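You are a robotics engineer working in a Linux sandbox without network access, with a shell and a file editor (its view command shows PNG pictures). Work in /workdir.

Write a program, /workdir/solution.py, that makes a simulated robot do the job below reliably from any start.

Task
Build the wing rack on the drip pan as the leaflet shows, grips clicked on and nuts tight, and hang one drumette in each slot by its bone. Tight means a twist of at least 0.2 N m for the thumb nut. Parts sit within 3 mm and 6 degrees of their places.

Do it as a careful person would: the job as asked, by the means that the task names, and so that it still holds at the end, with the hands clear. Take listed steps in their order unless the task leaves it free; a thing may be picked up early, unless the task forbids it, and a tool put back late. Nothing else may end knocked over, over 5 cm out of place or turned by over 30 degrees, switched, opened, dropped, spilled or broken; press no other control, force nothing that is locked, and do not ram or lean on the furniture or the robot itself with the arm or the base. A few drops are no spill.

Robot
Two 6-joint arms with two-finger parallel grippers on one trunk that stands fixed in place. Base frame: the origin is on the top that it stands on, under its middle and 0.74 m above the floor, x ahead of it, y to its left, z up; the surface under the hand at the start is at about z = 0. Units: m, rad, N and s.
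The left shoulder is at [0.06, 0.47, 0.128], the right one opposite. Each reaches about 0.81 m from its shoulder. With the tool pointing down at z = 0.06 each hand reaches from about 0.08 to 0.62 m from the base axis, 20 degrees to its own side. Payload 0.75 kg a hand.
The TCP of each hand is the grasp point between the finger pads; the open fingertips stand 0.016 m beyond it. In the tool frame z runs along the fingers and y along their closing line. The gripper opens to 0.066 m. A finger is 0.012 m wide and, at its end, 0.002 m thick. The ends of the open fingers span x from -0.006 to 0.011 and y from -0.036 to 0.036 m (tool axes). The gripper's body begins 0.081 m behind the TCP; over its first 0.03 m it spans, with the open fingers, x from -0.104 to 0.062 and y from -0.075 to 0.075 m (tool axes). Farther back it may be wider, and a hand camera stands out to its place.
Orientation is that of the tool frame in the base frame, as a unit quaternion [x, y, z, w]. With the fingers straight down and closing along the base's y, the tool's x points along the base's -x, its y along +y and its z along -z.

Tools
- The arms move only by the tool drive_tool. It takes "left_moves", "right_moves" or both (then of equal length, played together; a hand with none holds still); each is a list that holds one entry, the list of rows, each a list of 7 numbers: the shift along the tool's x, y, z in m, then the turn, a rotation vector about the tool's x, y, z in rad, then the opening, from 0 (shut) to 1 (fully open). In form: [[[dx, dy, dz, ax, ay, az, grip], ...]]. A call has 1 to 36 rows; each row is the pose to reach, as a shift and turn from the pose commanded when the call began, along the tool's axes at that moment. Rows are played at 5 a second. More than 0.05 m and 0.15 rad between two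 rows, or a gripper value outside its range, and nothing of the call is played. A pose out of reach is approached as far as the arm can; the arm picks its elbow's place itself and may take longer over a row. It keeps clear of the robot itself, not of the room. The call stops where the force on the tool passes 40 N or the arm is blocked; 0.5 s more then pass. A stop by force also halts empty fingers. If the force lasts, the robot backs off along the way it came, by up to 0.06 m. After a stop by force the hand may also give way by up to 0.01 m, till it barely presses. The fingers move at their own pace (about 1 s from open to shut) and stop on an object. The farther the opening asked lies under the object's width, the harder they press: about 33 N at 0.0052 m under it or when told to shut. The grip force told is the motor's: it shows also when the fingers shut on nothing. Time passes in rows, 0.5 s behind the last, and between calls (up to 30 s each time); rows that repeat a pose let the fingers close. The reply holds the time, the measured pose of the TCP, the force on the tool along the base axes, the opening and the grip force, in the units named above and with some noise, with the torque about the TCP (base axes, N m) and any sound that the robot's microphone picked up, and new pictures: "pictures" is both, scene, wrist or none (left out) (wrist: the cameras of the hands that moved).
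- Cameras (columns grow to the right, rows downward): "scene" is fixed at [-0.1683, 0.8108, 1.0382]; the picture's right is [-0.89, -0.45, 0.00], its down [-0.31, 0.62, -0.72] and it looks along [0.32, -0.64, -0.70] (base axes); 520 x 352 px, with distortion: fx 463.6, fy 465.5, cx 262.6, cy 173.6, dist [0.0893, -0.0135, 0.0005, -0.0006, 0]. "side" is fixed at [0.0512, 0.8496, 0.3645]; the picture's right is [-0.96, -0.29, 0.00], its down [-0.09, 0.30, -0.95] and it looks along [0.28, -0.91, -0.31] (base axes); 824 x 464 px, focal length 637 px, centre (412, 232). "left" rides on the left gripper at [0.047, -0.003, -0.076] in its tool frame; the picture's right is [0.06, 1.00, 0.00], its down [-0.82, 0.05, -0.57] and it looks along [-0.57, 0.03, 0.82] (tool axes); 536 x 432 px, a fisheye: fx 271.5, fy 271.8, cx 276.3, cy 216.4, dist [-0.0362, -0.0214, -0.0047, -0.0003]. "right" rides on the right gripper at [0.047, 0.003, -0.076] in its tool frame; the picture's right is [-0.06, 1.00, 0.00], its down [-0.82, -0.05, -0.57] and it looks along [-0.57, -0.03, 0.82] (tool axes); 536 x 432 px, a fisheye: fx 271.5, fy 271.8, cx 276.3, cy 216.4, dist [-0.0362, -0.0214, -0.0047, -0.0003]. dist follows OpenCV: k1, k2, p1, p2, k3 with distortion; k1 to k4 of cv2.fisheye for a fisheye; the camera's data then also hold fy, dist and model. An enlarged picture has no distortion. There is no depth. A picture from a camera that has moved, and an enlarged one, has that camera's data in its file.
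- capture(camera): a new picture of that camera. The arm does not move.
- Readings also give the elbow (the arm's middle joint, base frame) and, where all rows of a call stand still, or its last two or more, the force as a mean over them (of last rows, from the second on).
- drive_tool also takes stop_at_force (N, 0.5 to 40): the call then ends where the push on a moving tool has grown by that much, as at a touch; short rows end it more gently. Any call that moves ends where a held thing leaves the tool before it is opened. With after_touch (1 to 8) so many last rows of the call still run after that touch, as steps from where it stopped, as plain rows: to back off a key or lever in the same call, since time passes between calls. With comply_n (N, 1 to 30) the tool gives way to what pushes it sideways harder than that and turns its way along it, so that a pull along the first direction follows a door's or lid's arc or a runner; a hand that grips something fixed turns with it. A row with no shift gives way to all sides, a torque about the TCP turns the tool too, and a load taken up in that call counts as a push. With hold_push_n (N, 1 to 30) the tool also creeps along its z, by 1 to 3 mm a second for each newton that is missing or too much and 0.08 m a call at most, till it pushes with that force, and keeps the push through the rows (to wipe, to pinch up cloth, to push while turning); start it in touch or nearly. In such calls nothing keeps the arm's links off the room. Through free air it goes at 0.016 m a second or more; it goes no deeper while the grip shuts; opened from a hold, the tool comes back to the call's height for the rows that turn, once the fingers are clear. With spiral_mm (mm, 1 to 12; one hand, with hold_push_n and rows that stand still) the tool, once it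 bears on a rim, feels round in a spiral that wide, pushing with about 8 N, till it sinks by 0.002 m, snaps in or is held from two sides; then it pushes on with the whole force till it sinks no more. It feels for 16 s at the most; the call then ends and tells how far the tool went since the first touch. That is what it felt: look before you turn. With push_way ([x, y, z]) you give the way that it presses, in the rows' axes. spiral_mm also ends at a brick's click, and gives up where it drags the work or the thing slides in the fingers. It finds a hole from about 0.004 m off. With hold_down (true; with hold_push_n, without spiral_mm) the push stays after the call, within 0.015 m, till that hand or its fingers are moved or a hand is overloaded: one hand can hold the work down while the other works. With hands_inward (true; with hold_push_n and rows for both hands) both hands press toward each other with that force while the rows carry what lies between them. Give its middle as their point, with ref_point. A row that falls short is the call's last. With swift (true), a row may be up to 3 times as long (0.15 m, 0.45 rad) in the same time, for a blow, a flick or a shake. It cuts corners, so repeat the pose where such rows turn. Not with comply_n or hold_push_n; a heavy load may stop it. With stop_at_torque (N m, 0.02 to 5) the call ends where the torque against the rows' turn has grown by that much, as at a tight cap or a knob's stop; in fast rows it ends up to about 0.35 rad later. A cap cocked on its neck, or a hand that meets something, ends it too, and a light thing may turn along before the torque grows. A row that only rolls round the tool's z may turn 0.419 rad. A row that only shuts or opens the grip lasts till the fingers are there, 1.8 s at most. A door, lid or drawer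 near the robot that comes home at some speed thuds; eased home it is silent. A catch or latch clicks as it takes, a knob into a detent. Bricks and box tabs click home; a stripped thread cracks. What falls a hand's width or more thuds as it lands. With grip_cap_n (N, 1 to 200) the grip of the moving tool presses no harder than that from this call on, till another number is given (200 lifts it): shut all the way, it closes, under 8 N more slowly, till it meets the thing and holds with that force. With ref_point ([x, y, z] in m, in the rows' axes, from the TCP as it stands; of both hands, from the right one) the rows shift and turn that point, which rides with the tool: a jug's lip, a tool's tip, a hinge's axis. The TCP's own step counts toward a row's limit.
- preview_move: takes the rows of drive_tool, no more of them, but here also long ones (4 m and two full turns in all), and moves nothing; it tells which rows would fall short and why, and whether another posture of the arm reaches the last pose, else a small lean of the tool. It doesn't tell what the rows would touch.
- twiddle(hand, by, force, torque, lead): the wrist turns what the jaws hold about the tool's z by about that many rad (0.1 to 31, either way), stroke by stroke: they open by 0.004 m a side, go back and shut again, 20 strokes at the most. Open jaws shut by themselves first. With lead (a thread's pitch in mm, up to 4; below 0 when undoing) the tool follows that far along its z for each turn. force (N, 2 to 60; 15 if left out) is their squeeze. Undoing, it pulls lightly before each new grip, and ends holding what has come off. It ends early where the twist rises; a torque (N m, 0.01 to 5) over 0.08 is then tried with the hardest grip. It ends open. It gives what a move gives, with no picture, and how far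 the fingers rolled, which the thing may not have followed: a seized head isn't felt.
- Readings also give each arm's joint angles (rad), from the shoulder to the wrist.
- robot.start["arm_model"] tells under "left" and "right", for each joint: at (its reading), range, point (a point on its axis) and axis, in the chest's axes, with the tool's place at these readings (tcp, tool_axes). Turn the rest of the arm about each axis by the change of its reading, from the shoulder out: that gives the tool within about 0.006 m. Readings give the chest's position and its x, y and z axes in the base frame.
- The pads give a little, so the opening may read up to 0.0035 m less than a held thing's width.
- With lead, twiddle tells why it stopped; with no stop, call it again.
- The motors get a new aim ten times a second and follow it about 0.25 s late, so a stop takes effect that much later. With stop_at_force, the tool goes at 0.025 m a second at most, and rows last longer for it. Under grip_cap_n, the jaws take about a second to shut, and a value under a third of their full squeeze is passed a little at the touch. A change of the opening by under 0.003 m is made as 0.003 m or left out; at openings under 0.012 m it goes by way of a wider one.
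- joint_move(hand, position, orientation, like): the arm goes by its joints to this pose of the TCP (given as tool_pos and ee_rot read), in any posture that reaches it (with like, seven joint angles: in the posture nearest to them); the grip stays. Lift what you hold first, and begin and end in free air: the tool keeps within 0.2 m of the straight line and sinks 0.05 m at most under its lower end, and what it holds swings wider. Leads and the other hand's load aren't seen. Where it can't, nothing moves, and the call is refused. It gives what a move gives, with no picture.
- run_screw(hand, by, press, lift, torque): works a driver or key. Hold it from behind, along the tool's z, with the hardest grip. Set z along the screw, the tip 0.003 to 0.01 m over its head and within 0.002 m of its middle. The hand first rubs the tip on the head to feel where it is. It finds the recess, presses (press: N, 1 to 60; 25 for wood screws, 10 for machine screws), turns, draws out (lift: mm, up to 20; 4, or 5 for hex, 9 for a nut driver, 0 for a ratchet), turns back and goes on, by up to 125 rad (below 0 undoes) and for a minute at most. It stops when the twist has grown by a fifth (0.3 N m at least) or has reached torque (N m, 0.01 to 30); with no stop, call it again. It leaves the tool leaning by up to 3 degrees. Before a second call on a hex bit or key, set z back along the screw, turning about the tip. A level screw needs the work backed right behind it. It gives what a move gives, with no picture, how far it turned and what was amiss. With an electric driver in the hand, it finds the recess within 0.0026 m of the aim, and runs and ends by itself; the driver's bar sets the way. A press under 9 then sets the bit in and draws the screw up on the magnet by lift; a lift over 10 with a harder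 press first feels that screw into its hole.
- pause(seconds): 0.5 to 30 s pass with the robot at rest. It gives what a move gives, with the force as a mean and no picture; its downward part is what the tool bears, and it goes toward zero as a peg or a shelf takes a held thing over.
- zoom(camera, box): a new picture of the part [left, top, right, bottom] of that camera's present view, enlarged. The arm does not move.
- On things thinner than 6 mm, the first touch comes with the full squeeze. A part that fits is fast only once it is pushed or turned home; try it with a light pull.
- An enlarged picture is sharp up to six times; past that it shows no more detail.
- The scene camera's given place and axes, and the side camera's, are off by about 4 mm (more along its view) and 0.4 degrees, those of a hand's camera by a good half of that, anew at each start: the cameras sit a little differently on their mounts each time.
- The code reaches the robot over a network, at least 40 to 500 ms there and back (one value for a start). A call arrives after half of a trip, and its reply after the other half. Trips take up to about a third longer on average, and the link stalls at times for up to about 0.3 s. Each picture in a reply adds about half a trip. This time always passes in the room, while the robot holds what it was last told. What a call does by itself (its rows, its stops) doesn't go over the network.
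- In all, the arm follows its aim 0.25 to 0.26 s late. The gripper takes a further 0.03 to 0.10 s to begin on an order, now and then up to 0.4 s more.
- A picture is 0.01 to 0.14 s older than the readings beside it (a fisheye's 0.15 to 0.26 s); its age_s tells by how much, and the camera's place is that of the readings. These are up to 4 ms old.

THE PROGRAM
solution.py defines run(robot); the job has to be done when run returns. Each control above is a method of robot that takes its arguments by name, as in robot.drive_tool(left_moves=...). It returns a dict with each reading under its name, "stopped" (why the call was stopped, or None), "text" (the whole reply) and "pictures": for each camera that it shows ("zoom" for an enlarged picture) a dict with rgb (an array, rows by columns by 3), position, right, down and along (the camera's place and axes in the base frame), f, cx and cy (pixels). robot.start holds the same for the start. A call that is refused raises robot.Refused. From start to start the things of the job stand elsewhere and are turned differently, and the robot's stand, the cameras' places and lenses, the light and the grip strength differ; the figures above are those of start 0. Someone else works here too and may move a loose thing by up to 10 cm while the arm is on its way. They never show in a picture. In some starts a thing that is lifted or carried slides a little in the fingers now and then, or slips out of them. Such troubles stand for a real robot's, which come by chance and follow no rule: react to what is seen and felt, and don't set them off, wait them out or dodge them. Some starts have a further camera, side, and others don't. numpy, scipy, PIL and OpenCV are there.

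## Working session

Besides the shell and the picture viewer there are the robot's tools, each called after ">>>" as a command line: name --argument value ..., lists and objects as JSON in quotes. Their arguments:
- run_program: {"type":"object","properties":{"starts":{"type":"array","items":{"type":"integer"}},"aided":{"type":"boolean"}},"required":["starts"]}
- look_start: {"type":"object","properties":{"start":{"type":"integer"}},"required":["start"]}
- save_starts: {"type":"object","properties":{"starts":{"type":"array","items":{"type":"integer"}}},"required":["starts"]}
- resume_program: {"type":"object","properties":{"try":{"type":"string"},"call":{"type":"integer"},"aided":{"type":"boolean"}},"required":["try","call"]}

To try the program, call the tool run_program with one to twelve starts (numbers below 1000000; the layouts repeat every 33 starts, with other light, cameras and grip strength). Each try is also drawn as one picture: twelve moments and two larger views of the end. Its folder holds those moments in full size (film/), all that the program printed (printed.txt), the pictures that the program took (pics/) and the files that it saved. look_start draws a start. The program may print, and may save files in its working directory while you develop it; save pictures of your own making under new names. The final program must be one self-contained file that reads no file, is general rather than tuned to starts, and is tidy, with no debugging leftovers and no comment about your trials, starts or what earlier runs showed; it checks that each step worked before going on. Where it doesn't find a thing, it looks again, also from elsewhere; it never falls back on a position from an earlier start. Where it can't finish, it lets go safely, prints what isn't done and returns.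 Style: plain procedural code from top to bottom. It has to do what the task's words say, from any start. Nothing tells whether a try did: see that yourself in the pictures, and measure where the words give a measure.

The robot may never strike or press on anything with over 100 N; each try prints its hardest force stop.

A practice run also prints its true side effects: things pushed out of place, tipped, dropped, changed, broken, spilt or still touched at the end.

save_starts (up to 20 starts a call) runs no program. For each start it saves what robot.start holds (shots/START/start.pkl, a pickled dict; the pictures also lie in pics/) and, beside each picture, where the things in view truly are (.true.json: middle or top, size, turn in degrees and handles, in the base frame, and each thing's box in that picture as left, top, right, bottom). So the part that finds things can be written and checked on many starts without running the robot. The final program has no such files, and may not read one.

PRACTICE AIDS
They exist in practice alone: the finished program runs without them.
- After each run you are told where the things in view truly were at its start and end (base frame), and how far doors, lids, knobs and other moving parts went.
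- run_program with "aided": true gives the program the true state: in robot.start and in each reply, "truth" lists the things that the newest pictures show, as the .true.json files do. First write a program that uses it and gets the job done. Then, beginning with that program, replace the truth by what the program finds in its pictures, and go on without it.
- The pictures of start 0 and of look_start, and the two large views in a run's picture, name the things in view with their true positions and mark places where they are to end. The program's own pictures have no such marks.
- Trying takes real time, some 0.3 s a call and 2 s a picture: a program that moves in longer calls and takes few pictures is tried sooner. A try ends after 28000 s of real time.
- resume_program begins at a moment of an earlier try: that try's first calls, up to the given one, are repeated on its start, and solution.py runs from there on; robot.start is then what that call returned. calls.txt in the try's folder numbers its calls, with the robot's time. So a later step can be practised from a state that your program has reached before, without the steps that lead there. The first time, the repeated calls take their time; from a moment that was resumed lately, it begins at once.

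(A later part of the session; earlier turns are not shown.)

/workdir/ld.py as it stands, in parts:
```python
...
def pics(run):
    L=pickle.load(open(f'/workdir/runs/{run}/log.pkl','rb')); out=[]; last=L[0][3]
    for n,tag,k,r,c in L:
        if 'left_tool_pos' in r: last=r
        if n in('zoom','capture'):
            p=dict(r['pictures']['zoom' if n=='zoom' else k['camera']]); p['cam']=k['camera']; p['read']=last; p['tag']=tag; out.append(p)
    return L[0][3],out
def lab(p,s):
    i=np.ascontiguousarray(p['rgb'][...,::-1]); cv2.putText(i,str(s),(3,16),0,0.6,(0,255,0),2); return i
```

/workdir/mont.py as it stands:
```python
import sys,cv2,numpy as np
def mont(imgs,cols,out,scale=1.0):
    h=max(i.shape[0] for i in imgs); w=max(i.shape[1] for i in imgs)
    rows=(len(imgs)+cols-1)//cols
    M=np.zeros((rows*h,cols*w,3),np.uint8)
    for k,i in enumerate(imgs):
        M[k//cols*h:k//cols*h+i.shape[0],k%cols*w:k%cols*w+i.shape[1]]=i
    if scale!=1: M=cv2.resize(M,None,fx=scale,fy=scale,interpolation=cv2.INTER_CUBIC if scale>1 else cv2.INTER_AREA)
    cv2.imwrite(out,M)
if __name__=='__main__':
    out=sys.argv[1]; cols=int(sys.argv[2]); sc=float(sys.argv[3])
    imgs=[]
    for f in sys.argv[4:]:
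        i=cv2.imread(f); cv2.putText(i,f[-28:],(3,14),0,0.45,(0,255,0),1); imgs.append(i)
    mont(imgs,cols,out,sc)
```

```bash
cd /workdir; ls; for f in kin.py cam.py ld.py edge.py; do echo "=== $f"; cat $f; done
```

```text
ba.py
ba1.pkl
cal.pkl
cam.py
edge.py
explore2.py
explore3.py
explore_head.py
kin.py
ld.py
mont.py
pics
runs
shots
solution.py
start0
t1.py
t2.py
t3.py
v
=== kin.py
import numpy as np
from scipy.spatial.transform import Rotation as Rot
JOINTS=[0,1,3,4,5,6]
def rotv(w):
    a=np.linalg.norm(w)
    if a<1e-12: return np.eye(3)
    x,y,z=np.asarray(w)/a
    K=np.array([[0,-z,y],[z,0,-x],[-y,x,0]])
    return np.eye(3)+np.sin(a)*K+(1-np.cos(a))*K@K
def logr(R): return Rot.from_matrix(R).as_rotvec()
def make_arm(start,h):
    m=start['arm_model'][h]; c=np.array(start['chest position'])
    ax=np.array(m['axis'],float)[JOINTS]; ax/=np.linalg.norm(ax,axis=1)[:,None]
    U,_,V=np.linalg.svd(np.array(m['tool_axes']).T)
    return dict(at=np.array(m['at'])[JOINTS],ax=ax,pt=np.array(m['point'])[JOINTS]+c,tcp=np.array(m['tcp'])+c,R=U@V,rng=np.array(m['range'])[JOINTS])
def fk(a,q,jac=False):
    R=np.eye(3); t=np.zeros(3); A=[];P=[]
    for i in range(6):
        A.append(R@a['ax'][i]); P.append(R@a['pt'][i]+t)
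        Ri=rotv(a['ax'][i]*(q[i]-a['at'][i]))
        t=t+R@(a['pt'][i]-Ri@a['pt'][i]); R=R@Ri
    p=R@a['tcp']+t; Rt=R@a['R']
    if not jac: return p,Rt
    A=np.array(A);P=np.array(P)
    return p,Rt,np.vstack([np.cross(A,p-P).T,A.T]),A,P
def ik(a,p,R,q):
    q=np.array(q,float)
    for _ in range(60):
        pp,RR,J,_,_=fk(a,q,True)
        e=np.r_[p-pp,logr(R@RR.T)]
        if np.abs(e).max()<1e-6: break
        d=np.linalg.solve(J.T@J+1e-6*np.eye(6),J.T@e)
        q+=d*min(1,0.3/np.abs(d).max())
    return q,np.abs(e).max()
=== cam.py
def campose(p):
    R=np.column_stack([p['right'],p['down'],p['along']]).astype(float)
    U,_,V=np.linalg.svd(R)
    return np.array(p['position'],float),U@V
def proj_c(p,X):
    X=np.asarray(X,float); x,y,z=X[...,0],X[...,1],X[...,2]
    m=p.get('model'); fy=p.get('fy',p['f'])
    if m=='fisheye':
        r=np.hypot(x,y)+1e-12; t=np.arctan2(r,z); k=p['dist']; t2=t*t
        s=t*(1+t2*(k[0]+t2*(k[1]+t2*(k[2]+t2*k[3]))))/r
        a,b=x*s,y*s
    else:
        a,b=x/z,y/z
        if m=='radial':
            k1,k2,p1,p2,k3=p['dist']; r2=a*a+b*b; s=1+r2*(k1+r2*(k2+r2*k3))
            a,b=a*s+2*p1*a*b+p2*(r2+2*a*a),b*s+p1*(r2+2*b*b)+2*p2*a*b
    return np.stack([p['f']*a+p['cx'],fy*b+p['cy']],-1)
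def proj(p,X,pose=None):
    t,R=pose or campose(p)
    return proj_c(p,(np.asarray(X)-t)@R)
def ray_c(p,uv):
    uv=np.asarray(uv,float); a=(uv[...,0]-p['cx'])/p['f']; b=(uv[...,1]-p['cy'])/p.get('fy',p['f']); m=p.get('model')
    if m=='fisheye':
        d=np.hypot(a,b)+1e-12; t=d.copy(); k=p['dist']
        for _ in range(12):
            t2=t*t; t=d/(1+t2*(k[0]+t2*(k[1]+t2*(k[2]+t2*k[3]))))
        return np.stack([a/d*np.sin(t),b/d*np.sin(t),np.cos(t)],-1)
    if m=='radial':
        q=cv2.undistortPoints(np.stack([a,b],-1).reshape(-1,1,2),np.eye(3),np.array(p['dist'])).reshape(*np.shape(a),2); a,b=q[...,0],q[...,1]
    v=np.stack([a,b,np.ones_like(a)],-1); return v/np.linalg.norm(v,axis=-1,keepdims=True)
=== ld.py
import pickle,numpy as np,cv2
from kin import *
exec(open('/workdir/cam.py').read())
np.set_printoptions(precision=4,suppress=True,linewidth=200)
from mont import mont
def pics(run):
    L=pickle.load(open(f'/workdir/runs/{run}/log.pkl','rb')); out=[]; last=L[0][3]
    for n,tag,k,r,c in L:
        if 'left_tool_pos' in r: last=r
        if n in('zoom','capture'):
            p=dict(r['pictures']['zoom' if n=='zoom' else k['camera']]); p['cam']=k['camera']; p['read']=last; p['tag']=tag; out.append(p)
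    return L[0][3],out
def lab(p,s):
    i=np.ascontiguousarray(p['rgb'][...,::-1]); cv2.putText(i,str(s),(3,16),0,0.6,(0,255,0),2); return i
=== edge.py
import numpy as np, cv2
from ld import *
UP=np.array([0,0,1.])
RNG=np.random.default_rng(1)
# columns: 0:3 point, 3:6 tangent, 6:9 side normal, 9:12 cap normal, 12 radius, 13 silhouette only, 14:17 colour weights (0 = any)
ANY=(0,0,0); DARKER=(-.4,-.4,-.2); BRIGHTER=(.4,.4,.2); WARMER=(1.6,0,-1.0)
def pack(P,side,cap,rad,sil,cue):
    n=len(P); side=np.broadcast_to(side,(n,3)); cap=np.broadcast_to(cap,(n,3))
    t=np.cross(cap,side); t=t/np.linalg.norm(t,axis=1)[:,None]
    return np.hstack([P,t,side,cap,np.tile([rad,sil,*cue],(n,1))])
def line(a,b,side,cap,n,rad=0,sil=0,cue=ANY):
    s=(np.arange(n)+.5)[:,None]/n
    return pack(np.array(a)*(1-s)+np.array(b)*s,side,cap,rad,sil,cue)
def circ(r,z,n,inner=False,cap=UP,rad=0,sil=0,cue=ANY):
    a=(np.arange(n)+.5)/n*2*np.pi; o=np.c_[np.cos(a),np.sin(a),0*a]
    return pack((r-rad)*o+z*UP-rad*np.array(cap),-o if inner else o,cap,rad,sil,cue)
def poly(pts,z,ns,closed=True,inner=False,cap=UP,trim=0.0006,rad=0,sil=0,cue=ANY):
    out=[]
    for i in range(len(pts)-(not closed)):
        a=np.r_[pts[i],z];b=np.r_[pts[(i+1)%len(pts)],z];t=(b-a)/np.linalg.norm(b-a);o=np.cross(t,UP)*(-1 if inner else 1); k=rad*(o+cap)
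        if ns[i%len(ns)]: out.append(line(a+trim*t-k,b-trim*t-k,o,cap,ns[i%len(ns)],rad,sil,cue))
    return np.vstack(out)
def rect(cx,cy,hx,hy): return [(cx-hx,cy-hy),(cx+hx,cy-hy),(cx+hx,cy+hy),(cx-hx,cy+hy)]
def rrect(hx,hy,r,k=4):
    o=[]
    for i,(sx,sy) in enumerate([(1,-1),(1,1),(-1,1),(-1,-1)]):
        for a in np.linspace(-np.pi/2,0,k+1)+i*np.pi/2: o.append((sx*(hx-r)+r*np.cos(a),sy*(hy-r)+r*np.sin(a)))
    return o
def moved(M,c,R):
    if np.ndim(R)==0: R=rotv([0,0,R])
    o=M.copy(); o[:,:12]=(M[:,:12].reshape(-1,4,3)@R.T).reshape(-1,12); o[:,:3]+=c; return o
def feat(p):
    if 'L' not in p:
        p['L']=cv2.GaussianBlur(p['rgb'].astype(np.float32),(0,0),0.7)
        g=p['rgb'].max(2)
        m=(cv2.GaussianBlur(g,(0,0),1.5)>48).astype(np.uint8)
        dark=cv2.morphologyEx(1-m,cv2.MORPH_OPEN,np.ones((15,15),np.uint8))
        p['ok']=cv2.dilate(dark,np.ones((7,7),np.uint8))==0
        if p.get('nomask'): p['ok'][:]=True
    return p['L']
def samp(I,uv): return cv2.remap(I,uv[...,0].astype(np.float32),uv[...,1].astype(np.float32),cv2.INTER_LINEAR,borderMode=cv2.BORDER_REPLICATE)
def seen(M,t):
    d=t-M[:,:3]; d/=np.linalg.norm(d,axis=1)[:,None]
    a=(d*M[:,6:9]).sum(1); b=(d*M[:,9:12]).sum(1)
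    out=np.cross(M[:,3:6],d); out/=np.linalg.norm(out,axis=1)[:,None]+1e-12
    out*=np.where(b>0,1,-1)[:,None]
    vis=np.where(M[:,13]>0,a*b<0,np.maximum(a,b)>0.03)
    return vis,M[:,:3]+M[:,12:13]*out,out
def peaks(p,M,pose,rng,thr=0.012):
    L=feat(p); t,R=pose; vis,P,out=seen(M,t)
    uv=proj(p,P,pose); d=proj(p,P+1e-4*M[:,3:6],pose)-uv; d/=np.linalg.norm(d,axis=1)[:,None]+1e-12
    n=np.c_[-d[:,1],d[:,0]]; n*=np.sign(((proj(p,P+1e-4*out,pose)-uv)*n).sum(1))[:,None]; H,W=L.shape[:2]
    ok=vis&(((P-t)@R)[:,2]>0.01)&(uv[:,0]>3)&(uv[:,0]<W-4)&(uv[:,1]>3)&(uv[:,1]<H-4)
    ii=np.clip(uv.round().astype(int),0,[W-1,H-1]); ok&=p['ok'][ii[:,1],ii[:,0]]
    i=np.where(ok)[0]; uv,n,d=uv[i],n[i],d[i]
    s=np.arange(-rng-2,rng+2.01)
    if not len(i): return i,uv,n,np.zeros((0,2*rng+1)),np.zeros((0,2*rng+1))
    pr=sum(samp(L,uv[:,None]+s[None,:,None]*n[:,None]+k*d[:,None]) for k in(-3,-1.5,0,1.5,3))/5
    dl=(pr[:,2:]-pr[:,:-2])/(cv2.dilate(pr,np.ones((1,9),np.uint8))+cv2.erode(pr,np.ones((1,9),np.uint8))+24)[:,1:-1]; cue=M[i,14:17]
    g=np.where(cue.any(1)[:,None],(dl*cue[:,None]).sum(2),np.sqrt((dl**2).mean(2)))
    a,b,c=g[:,:-2],g[:,1:-1],g[:,2:]
    st=np.where((b>=a)&(b>c)&(b>thr),b/(np.abs(b)+0.04),0)
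    return i,uv,n,st,s[2:-2]+np.clip(0.5*(a-c)/(a-2*b+c-1e-9),-.5,.5)
def nearest(st,off,s,w):
    sc=st*np.exp(-.5*((off-s[:,None])/w)**2); j=sc.argmax(1); k=np.arange(len(st))
    return off[k,j],sc[k,j]
def search(J,st,off,K=1200,weight=0.15):
    N,n=J.shape; S=st.shape[1]; r=S//2; w=max(1.0,np.sqrt((J**2).sum(1).mean())/3)
    z=RNG.standard_normal((K*2,n)); z[0]=0; JJ=J.T@J/N; J32=J.astype(np.float32); base=np.arange(N)*S
    ws=list(np.geomspace(w,0.9,max(3,int(np.log(w/0.9)*4)+2)))+[0.9]
    for w in ws:
        T=np.zeros_like(st)
        for k in range(-int(2.5*w),int(2.5*w)+1):
            T=np.maximum(T,np.roll(st,k,1)*np.exp(-.5*(k/w)**2))
        T[:,0]=T[:,-1]=0; T=T.astype(np.float32).ravel()
        idx=np.clip((z.astype(np.float32)@J32.T+r+.5).astype(np.int32),0,S-1)+base
        sc=weight*T[idx].sum(1)-.5*(z**2).sum(1)
        el=z[np.argsort(-sc)[:K//15]]
        C=np.linalg.cholesky(np.linalg.inv(np.eye(n)*4+JJ*n/w**2))
        z=np.vstack([el,np.repeat(el,14,0)+RNG.standard_normal((len(el)*14,n))@C.T*RNG.uniform(.3,1.5,(len(el)*14,1))])
    return el[0]
def draw(p,M,pose,m=None,sc=2):
    I=cv2.resize(np.ascontiguousarray(p['rgb'][...,::-1]),None,fx=sc,fy=sc,interpolation=cv2.INTER_CUBIC)
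    v,P,_=seen(M,pose[0]); v&=((P-pose[0])@pose[1])[:,2]>0.01
    for u in proj(p,P[v],pose):
        if np.abs(u).max()<3000: cv2.circle(I,tuple(int(x) for x in ((u+.5)*sc-.5)*16),16,(0,255,0),-1,cv2.LINE_AA,4)
    return I
def frame(half,z,side_z,cap_z,n,trim,inner,**k):
    out=[]
    for a in range(4):
        sg=-1 if inner else 1
        side=np.array([sg*side_z[0],0,side_z[1]]); cap=np.array([sg*cap_z[0],0,cap_z[1]])
        out.append(moved(line([half,-half+trim,z],[half,half-trim,z],side/np.linalg.norm(side),cap/np.linalg.norm(cap),n,**k),0,a*np.pi/2))
    return np.vstack(out)
def ring(r,z,side_z,cap_z,n,inner,rad=0,sil=0,cue=ANY):
    a=(np.arange(n)+.5)/n*2*np.pi; o=np.c_[np.cos(a),np.sin(a),0*a]; sg=-1 if inner else 1
    f=lambda k:(sg*k[0]*o+k[1]*UP)/np.hypot(*k)
    return pack(r*o+z*UP,f(side_z),f(cap_z),rad,sil,cue)
PAN=dict(hx=155,hy=85,r=14,h=19.1,tu=35.9,tv=108.1,tz=16.5,ru=24,rv=98.5,rw=1.0,rw2=2,rz=26,rz2=24.5,su=136.5,so=12.4,si=9.9,sh=8.3,sz=38,shz=35.6,ro=28.1,ri=25,rh=23.5,riz=12,rhz=10.5)
def pan(g,fine=True):
    g={k:v/1000 for k,v in g.items()}; E=[]
    E.append(poly(rrect(g['hx'],g['hy'],g['r']),g['h'],[1,1,1,1,24,1,1,1,1,48],trim=0,rad=.001,sil=1,cue=WARMER))
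    for s in(1,-1):
        sock=np.vstack([frame(g['so'],g['sz'],(1,0),(0,1),8,.005,False),frame(g['si'],g['sz'],(1,1),(0,1),8,.003,True),frame(g['sh'],g['shz'],(1,0),(1,1),8,.002,True,cue=DARKER)])
        e=[poly([(g['tu'],.088),(g['tu'],g['tv']),(-g['tu'],g['tv']),(-g['tu'],.088)],g['tz'],[6,20,6],closed=False,rad=0.0005,sil=1,cue=WARMER),moved(sock,[g['su'],0,0],0)]
        for k in(1,-1):
            e.append(line([-.022,g['rv']+k*g['rw'],g['rz']],[.022,g['rv']+k*g['rw'],g['rz']],[0,k*.707,.707],UP,12))
            e.append(line([-.022,g['rv']+k*g['rw2'],g['rz2']],[.022,g['rv']+k*g['rw2'],g['rz2']],[0,k,0],[0,k*.707,.707],12,cue=DARKER))
            e.append(line([k*g['ru'],g['rv']-.0008,g['rz']],[k*g['ru'],g['rv']+.0008,g['rz']],[k,0,0],UP,2,cue=DARKER))
        E.append(moved(np.vstack(e),0,0 if s>0 else np.pi))
    E+= [ring(g['ro'],g['riz'],(1,0),(0,1),40,False,cue=DARKER),ring(g['ri'],g['riz'],(1,1),(0,1),40,True),ring(g['rh'],g['rhz'],(1,0),(1,1),40,True,cue=DARKER)]
    M=np.vstack(E)
    return M if fine else M[(M[:,13]>0)|((np.abs(M[:,2]-g['riz'])<1e-6)&(M[:,14]<0))|((np.abs(M[:,2]-g['sz'])<1e-6)&(M[:,8]==0))]
```

```bash
cd /workdir; for f in ba.py t3.py explore_head.py explore2.py explore3.py mont.py; do echo "=== $f"; cat $f; done
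```

```text
=== ba.py
from edge import *
def cpose(p,x):
    t,R=campose(p); return t+x[:3],rotv(x[3:])@R
def locate(G,M,x,sig,rounds=2):
    for rd in range(rounds):
        Js=[];ST=[];OF=[]; rng=40 if rd==0 else 20
        for p in G:
            i,uv,n,st,off=peaks(p,M,cpose(p,x),rng); P=seen(M[i],cpose(p,x)[0])[1]
            Js.append(np.stack([((proj(p,P,cpose(p,x+np.eye(6)[j]*1e-6))-uv)*n).sum(1)*1e6 for j in range(6)],1)); ST.append(st);OF.append(off)
        J=np.vstack(Js)*sig; z=search(J,np.vstack(ST),np.vstack(OF)); x=x+z*sig; sig=sig/2.5
    return x
def bundle(groups,X,model,g,free,rngs,prior=0.01,verbose=True,X0=None):
    g=dict(g); X0=0*X if X0 is None else X0
    for rng in rngs:
        M=model(g); obs=[]
        for k,G in enumerate(groups):
            for p in G:
                sc=max(1,p['f']/400)
                i,uv,n,st,off=peaks(p,M,cpose(p,X[k]),int(2*rng*sc)+1)
                o,w=nearest(st,off,np.zeros(len(i)),rng*sc); m=(w>0.05)
                obs.append((k,p,i[m],(uv+o[:,None]*n)[m],n[m],0.4*sc**.5))
        nf=len(free)
        for it in range(3):
            M=model(g); dM=[]
            for f in free:
                g2=dict(g); g2[f]+=0.01; dM.append(model(g2))
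            N=nf+6*len(groups); H=np.zeros((N,N)); b=np.zeros(N); al=[]
            for k,p,i,uv,n,sg in obs:
                if not len(i): continue
                f=lambda MM,x:((proj(p,seen(MM,cpose(p,x)[0])[1],cpose(p,x))-uv)*n).sum(1)
                r=f(M[i],X[k]); J=np.zeros((len(i),N))
                for j in range(nf): J[:,j]=(f(dM[j][i],X[k])-r)/.01
                for j in range(6): J[:,nf+6*k+j]=(f(M[i],X[k]+np.eye(6)[j]*1e-6)-r)/1e-6
                w=1/(1+(r/(sg*max(1,rng)))**2)/sg**2; H+=J.T@(J*w[:,None]); b+=J.T@(w*r); al.append(r/sg)
            pw=np.r_[np.full(nf,1.0),np.tile(np.r_[[1/prior**2]*3,[1/0.1**2]*3],len(groups))]
            H+=np.diag(pw); b[nf:]+=pw[nf:]*np.ravel(X-X0)
            d=-np.linalg.solve(H,b)
            for j,f in enumerate(free): g[f]+=d[j]
            X=X+d[nf:].reshape(-1,6)
        al=np.concatenate(al)
    if verbose: print(rng,len(al),np.median(np.abs(al)).round(2),{f:round(float(g[f]),2) for f in free})
    return X,g
def group(P):
    G=[]
    for p in P:
        if G and np.linalg.norm(p['position']-G[-1][0]['position'])<0.001 and np.abs(p['right']-G[-1][0]['right']).max()<.01: G[-1].append(p)
        else: G.append([p])
    return G
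=== t3.py
from ba import *
import sys
out={}
for run,c in(('007_start0',[.373,-.04,0]),('007_start4',[.373,.06,0])):
    st,P=pics(run); model=lambda g: moved(pan(g,False),c,0); M=model(PAN); D=[]
    for h in('right','left'):
        Q=[p for p in P if p['cam']==h]
        x0=np.median([locate([p],M,np.zeros(6),np.r_[[.005]*3,[.035]*3],3) for p in Q[:9]],0)
        for p in Q:
            best=None
            for k in range(2):
                x=locate([p],M,x0,np.r_[[.004]*3,[.018]*3],2)
                x=bundle([[p]],x[None],model,PAN,[],[1.5,1],verbose=False,X0=x0[None])[0][0]
                i,uv,n,s,off=peaks(p,M,cpose(p,x),3); w=nearest(s,off,np.zeros(len(i)),1)[1]
                if best is None or w.sum()>best[0]: best=(w.sum(),w.mean(),x)
            D.append((h,np.array(p['read'][h+'_joint angles'])[JOINTS],np.array(p['read'][h+'_tool_pos']),campose(p),best[2],best[0],best[1],p['read'][h+'_ee_rot'],p['read'][h+'_ft_force'],p['read'][h+'_wrist_torque']))
        print(run,h,x0[:3]*1000,np.degrees(x0[3:]),np.round([d[6] for d in D if d[0]==h],2))
    out[run]=(st['arm_model'],st['chest position'],D)
pickle.dump(out,open('cal.pkl','wb'))
=== explore_head.py
import numpy as np, cv2, pickle, time
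from scipy.spatial.transform import Rotation as Rot
np.set_printoptions(precision=4,suppress=True,linewidth=200)
LOG=[]
S={}
def down(yaw=0.0,pitch=0.0):
    R0=np.array([[-1,0,0],[0,1,0],[0,0,-1.]])
    return Rot.from_euler('z',yaw,degrees=True).as_matrix()@R0@Rot.from_euler('y',pitch,degrees=True).as_matrix()
def meas(h):
    r=S['r']; return np.array(r[h+'_tool_pos']),Rot.from_quat(r[h+'_ee_rot']).as_matrix()
def call(name,tag='',**k):
    r=getattr(S['robot'],name)(**k)
    if 'left_tool_pos' in r: S['r']=r
    LOG.append((name,tag,k,r,{h:(S[h][0].copy(),S[h][1].copy()) for h in('left','right')}))
    return r
def go(h,p,R,grip=1.0,step=0.03,turn=0.12,hold=0,tag='',**k):
    p0,R0=S[h]; p=np.array(p,float)
    d=R0.T@(p-p0); w=Rot.from_matrix(R0.T@R).as_rotvec()
    n=int(max(1,np.ceil(np.linalg.norm(d)/step),np.ceil(np.linalg.norm(w)/turn)))
    rows=[[*map(float,d*i/n),*map(float,w*i/n),grip] for i in range(1,n+1)]
    rows+= [rows[-1]]*hold
    S[h]=(p,R)
    r=call('drive_tool',tag,**{h+'_moves':[rows]},**k)
    pm,Rm=meas(h)
    print(tag,h,'cmd',p,'err mm',(pm-p)*1000,'deg',Rot.from_matrix(Rm@R.T).as_rotvec(degrees=True).round(2),'F',r[h+'_ft_force'],'t',r['time'],r['stopped'])
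    return r
def begin(robot):
    S['robot']=robot; S['r']=robot.start
    for h in('left','right'): S[h]=meas(h)
    LOG.append(('start','',{},robot.start,{}))
def save():
    pickle.dump(LOG,open('log.pkl','wb'))
=== explore2.py
def servo(h,p,R,n=2,**k):
    p=np.array(p,float)
    go(h,p+S.get(h+'off',0),R,hold=1,**k)
    for _ in range(n):
        pm,Rm=meas(h)
        go(h,S[h][0]+(p-pm),rotv(logr(R@Rm.T))@S[h][1],**k)
def look(h,X,rad,tag=''):
    st=S['robot'].start; pic=st['pictures'][h]
    p0=np.array(st[h+'_tool_pos']);R0=Rot.from_quat(st[h+'_ee_rot']).as_matrix(); t,Rc=campose(pic)
    p,R=meas(h); t2=p+R@R0.T@(t-p0); R2=R@R0.T@Rc
    c=(np.array(X)-t2)@R2; u=proj_c(pic,c); r=pic['f']*rad/np.linalg.norm(c)
    b=[max(0,u[0]-r),max(0,u[1]-r),min(536,u[0]+r),min(432,u[1]+r)]
    if b[2]-b[0]<10 or b[3]-b[1]<10: return
    return call('zoom',tag,camera=h,box=[int(x) for x in b])
=== explore3.py
def wrist_d(h,p,R): return np.linalg.norm(np.array(p)-0.2*R[:,2]-np.array([.06,.47 if h=='left' else -.47,.128]))
def path(h,p,yaw,tilt,grip=1.0,hold=2,step=0.035,tag='',**k):
    p0,R0=S[h]; y0,t0=S.get(h+'yt',(0,0)); p=np.array(p,float)
    n=int(max(1,np.ceil(np.linalg.norm(p-p0)/step),np.ceil(np.hypot(yaw-y0,tilt-t0)/7)))
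    rows=[]; sh=np.array([.06,.47 if h=='left' else -.47,.128])
    for i in range(1,n+1):
        f=i/n; pi=p0+(p-p0)*f; Ri=down(y0+(yaw-y0)*f,-(t0+(tilt-t0)*f))
        w=pi-0.2*Ri[:,2]-sh; d=np.linalg.norm(w)
        if d>0.594: pi=pi-w/d*(d-0.594)
        rows.append([*map(float,R0.T@(pi-p0)),*map(float,logr(R0.T@Ri)),grip])
    rows+=[rows[-1]]*hold
    S[h]=(pi,Ri); S[h+'yt']=(yaw,tilt)
    r=call('drive_tool',tag,**{h+'_moves':[rows]},**k)
    ex=[l for l in r['text'].split('\n') if not l.startswith(('left_','right_','chest','time')) and 'joints allow' not in l]
    print(h,pi,yaw,tilt,(meas(h)[0]-pi)*1000,r[h+'_ft_force'],r['stopped'],ex)
    return r
def home(h,p,yaw=0,tilt=0):
    call('joint_move',hand=h,position=list(p),orientation=list(Rot.from_matrix(down(yaw,-tilt)).as_quat())); S[h]=(np.array(p,float),down(yaw,-tilt)); S[h+'yt']=(yaw,tilt)
=== mont.py
import sys,cv2,numpy as np
def mont(imgs,cols,out,scale=1.0):
    h=max(i.shape[0] for i in imgs); w=max(i.shape[1] for i in imgs)
    rows=(len(imgs)+cols-1)//cols
    M=np.zeros((rows*h,cols*w,3),np.uint8)
    for k,i in enumerate(imgs):
        M[k//cols*h:k//cols*h+i.shape[0],k%cols*w:k%cols*w+i.shape[1]]=i
    if scale!=1: M=cv2.resize(M,None,fx=scale,fy=scale,interpolation=cv2.INTER_CUBIC if scale>1 else cv2.INTER_AREA)
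    cv2.imwrite(out,M)
if __name__=='__main__':
    out=sys.argv[1]; cols=int(sys.argv[2]); sc=float(sys.argv[3])
    imgs=[]
    for f in sys.argv[4:]:
        i=cv2.imread(f); cv2.putText(i,f[-28:],(3,14),0,0.45,(0,255,0),1); imgs.append(i)
    mont(imgs,cols,out,sc)
```

View /workdir/start0/pics/000_scene.png

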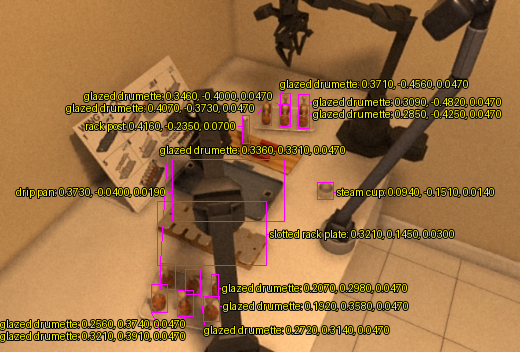

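View /workdir/start0/pics/000_side.png

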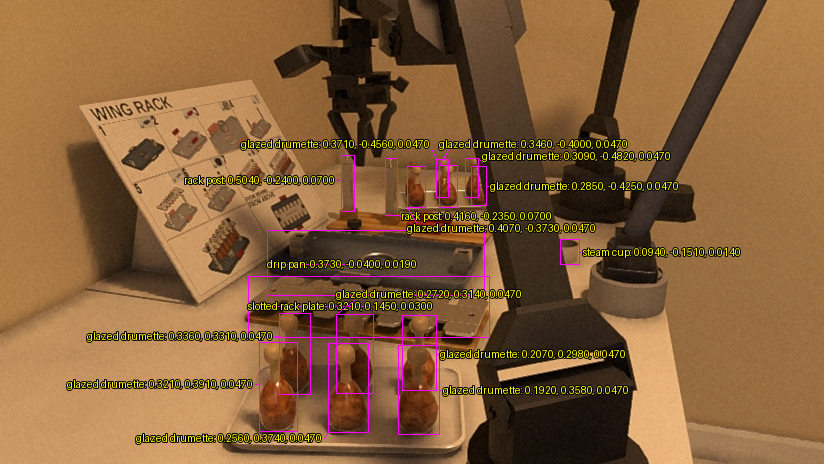

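```bash
cd /workdir; ls v runs runs/003_start0 runs/006_start0; python3 -c "
from ld import *
st,P=pics('006_start0')
for i,p in enumerate(P): print(i,p['tag'],p['cam'],p['rgb'].shape,round(p['f']),np.round(p['position'],3))
"
```

```text
runs:
003_start0
004_start0
005_start0
006_start0
007_start0
007_start4

runs/003_start0:
calls.txt
film
film.png
pics
printed.txt
solution.py
z_board.png
z_dr.png
z_l1.png
z_l2.png
z_l3.png
z_l4.png
z_l5.png
z_l6.png
z_leaf.png
z_pan.png
z_plate.png

runs/006_start0:
calls.txt
film
film.png
log.pkl
pics
printed.txt
solution.py

v:
a.png
b.png
c.png
0 cap right (432, 536, 3) 272 [ 0.253 -0.045  0.174]
1 z right (536, 536, 3) 910 [ 0.252 -0.045  0.174]
2 z right (536, 536, 3) 1307 [ 0.252 -0.045  0.174]
3 cap right (432, 536, 3) 272 [ 0.174 -0.047  0.166]
4 z right (536, 536, 3) 1233 [ 0.174 -0.047  0.166]
5 z right (536, 536, 3) 1475 [ 0.174 -0.047  0.166]
6 cap right (432, 536, 3) 272 [ 0.248 -0.105  0.166]
7 z right (536, 536, 3) 1245 [ 0.248 -0.105  0.166]
8 cap right (432, 536, 3) 272 [ 0.357 -0.126  0.165]
9 z right (536, 536, 3) 505 [ 0.357 -0.126  0.165]
10 z right (536, 536, 3) 1116 [ 0.357 -0.126  0.165]
11 cap right (432, 536, 3) 272 [ 0.358 -0.187  0.166]
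12 z right (536, 536, 3) 656 [ 0.358 -0.187  0.166]
13 z right (536, 536, 3) 1357 [ 0.358 -0.187  0.166]
14 cap right (432, 536, 3) 272 [ 0.283 -0.125  0.177]
15 z right (536, 536, 3) 897 [ 0.283 -0.125  0.177]
16 z right (536, 536, 3) 524 [ 0.283 -0.125  0.177]
17 cap right (432, 536, 3) 272 [ 0.318 -0.268  0.166]
18 z right (536, 536, 3) 728 [ 0.318 -0.268  0.166]
19 z right (536, 536, 3) 521 [ 0.318 -0.268  0.166]
20 cap right (432, 536, 3) 272 [ 0.373 -0.196  0.256]
21 z right (536, 536, 3) 1248 [ 0.373 -0.196  0.256]
22 z right (536, 536, 3) 1961 [ 0.373 -0.196  0.256]
23 z right (536, 536, 3) 1632 [ 0.373 -0.196  0.256]
24 cap right (432, 536, 3) 272 [ 0.354 -0.236  0.244]
25 z right (536, 536, 3) 1351 [ 0.354 -0.236  0.244]
26 z right (536, 536, 3) 1976 [ 0.354 -0.236  0.244]
27 cap right (432, 536, 3) 272 [ 0.438 -0.245  0.235]
28 z right (536, 536, 3) 700 [ 0.438 -0.245  0.235]
29 z right (536, 536, 3) 1567 [ 0.438 -0.245  0.235]
30 cap right (432, 536, 3) 272 [ 0.253 -0.416  0.216]
31 z right (536, 536, 3) 1030 [ 0.253 -0.416  0.216]
32 z right (536, 536, 3) 879 [ 0.253 -0.416  0.215]
33 cap right (432, 536, 3) 272 [ 0.074 -0.157  0.174]
34 z right (536, 536, 3) 678 [ 0.074 -0.157  0.174]
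35 cap right (432, 536, 3) 272 [ 0.087 -0.226  0.175]
36 z right (536, 536, 3) 1063 [ 0.087 -0.226  0.175]
37 cap left (432, 536, 3) 272 [0.284 0.142 0.236]
38 z left (536, 536, 3) 125 [0.284 0.142 0.236]
39 cap left (432, 536, 3) 272 [0.327 0.192 0.235]
40 z left (536, 536, 3) 156 [0.327 0.192 0.235]
41 cap left (432, 536, 3) 272 [0.328 0.146 0.236]
42 z left (536, 536, 3) 125 [0.328 0.146 0.236]
43 cap left (432, 536, 3) 272 [0.203 0.142 0.185]
44 z left (536, 536, 3) 486 [0.203 0.142 0.185]
45 z left (536, 536, 3) 839 [0.203 0.142 0.185]
46 cap left (432, 536, 3) 272 [0.247 0.167 0.175]
47 z left (536, 536, 3) 428 [0.247 0.167 0.175]
48 z left (536, 536, 3) 865 [0.247 0.167 0.175]
49 cap left (432, 536, 3) 272 [0.326 0.267 0.175]
50 z left (536, 536, 3) 688 [0.326 0.267 0.175]
```

```bash
cd /workdir; python3 -c "
from ld import *
st,P=pics('006_start0')
mont([lab(P[i],i) for i in (9,10,12,13,15,16,18,19,21)],3,'v/a.png')
mont([lab(P[i],i) for i in (22,23,25,26,28,29,31,34,36)],3,'v/b.png')
mont([lab(P[i],i) for i in (37,39,44,45,47,48,49,50,32)],3,'v/c.png')
"
```

```text
(no output)
```

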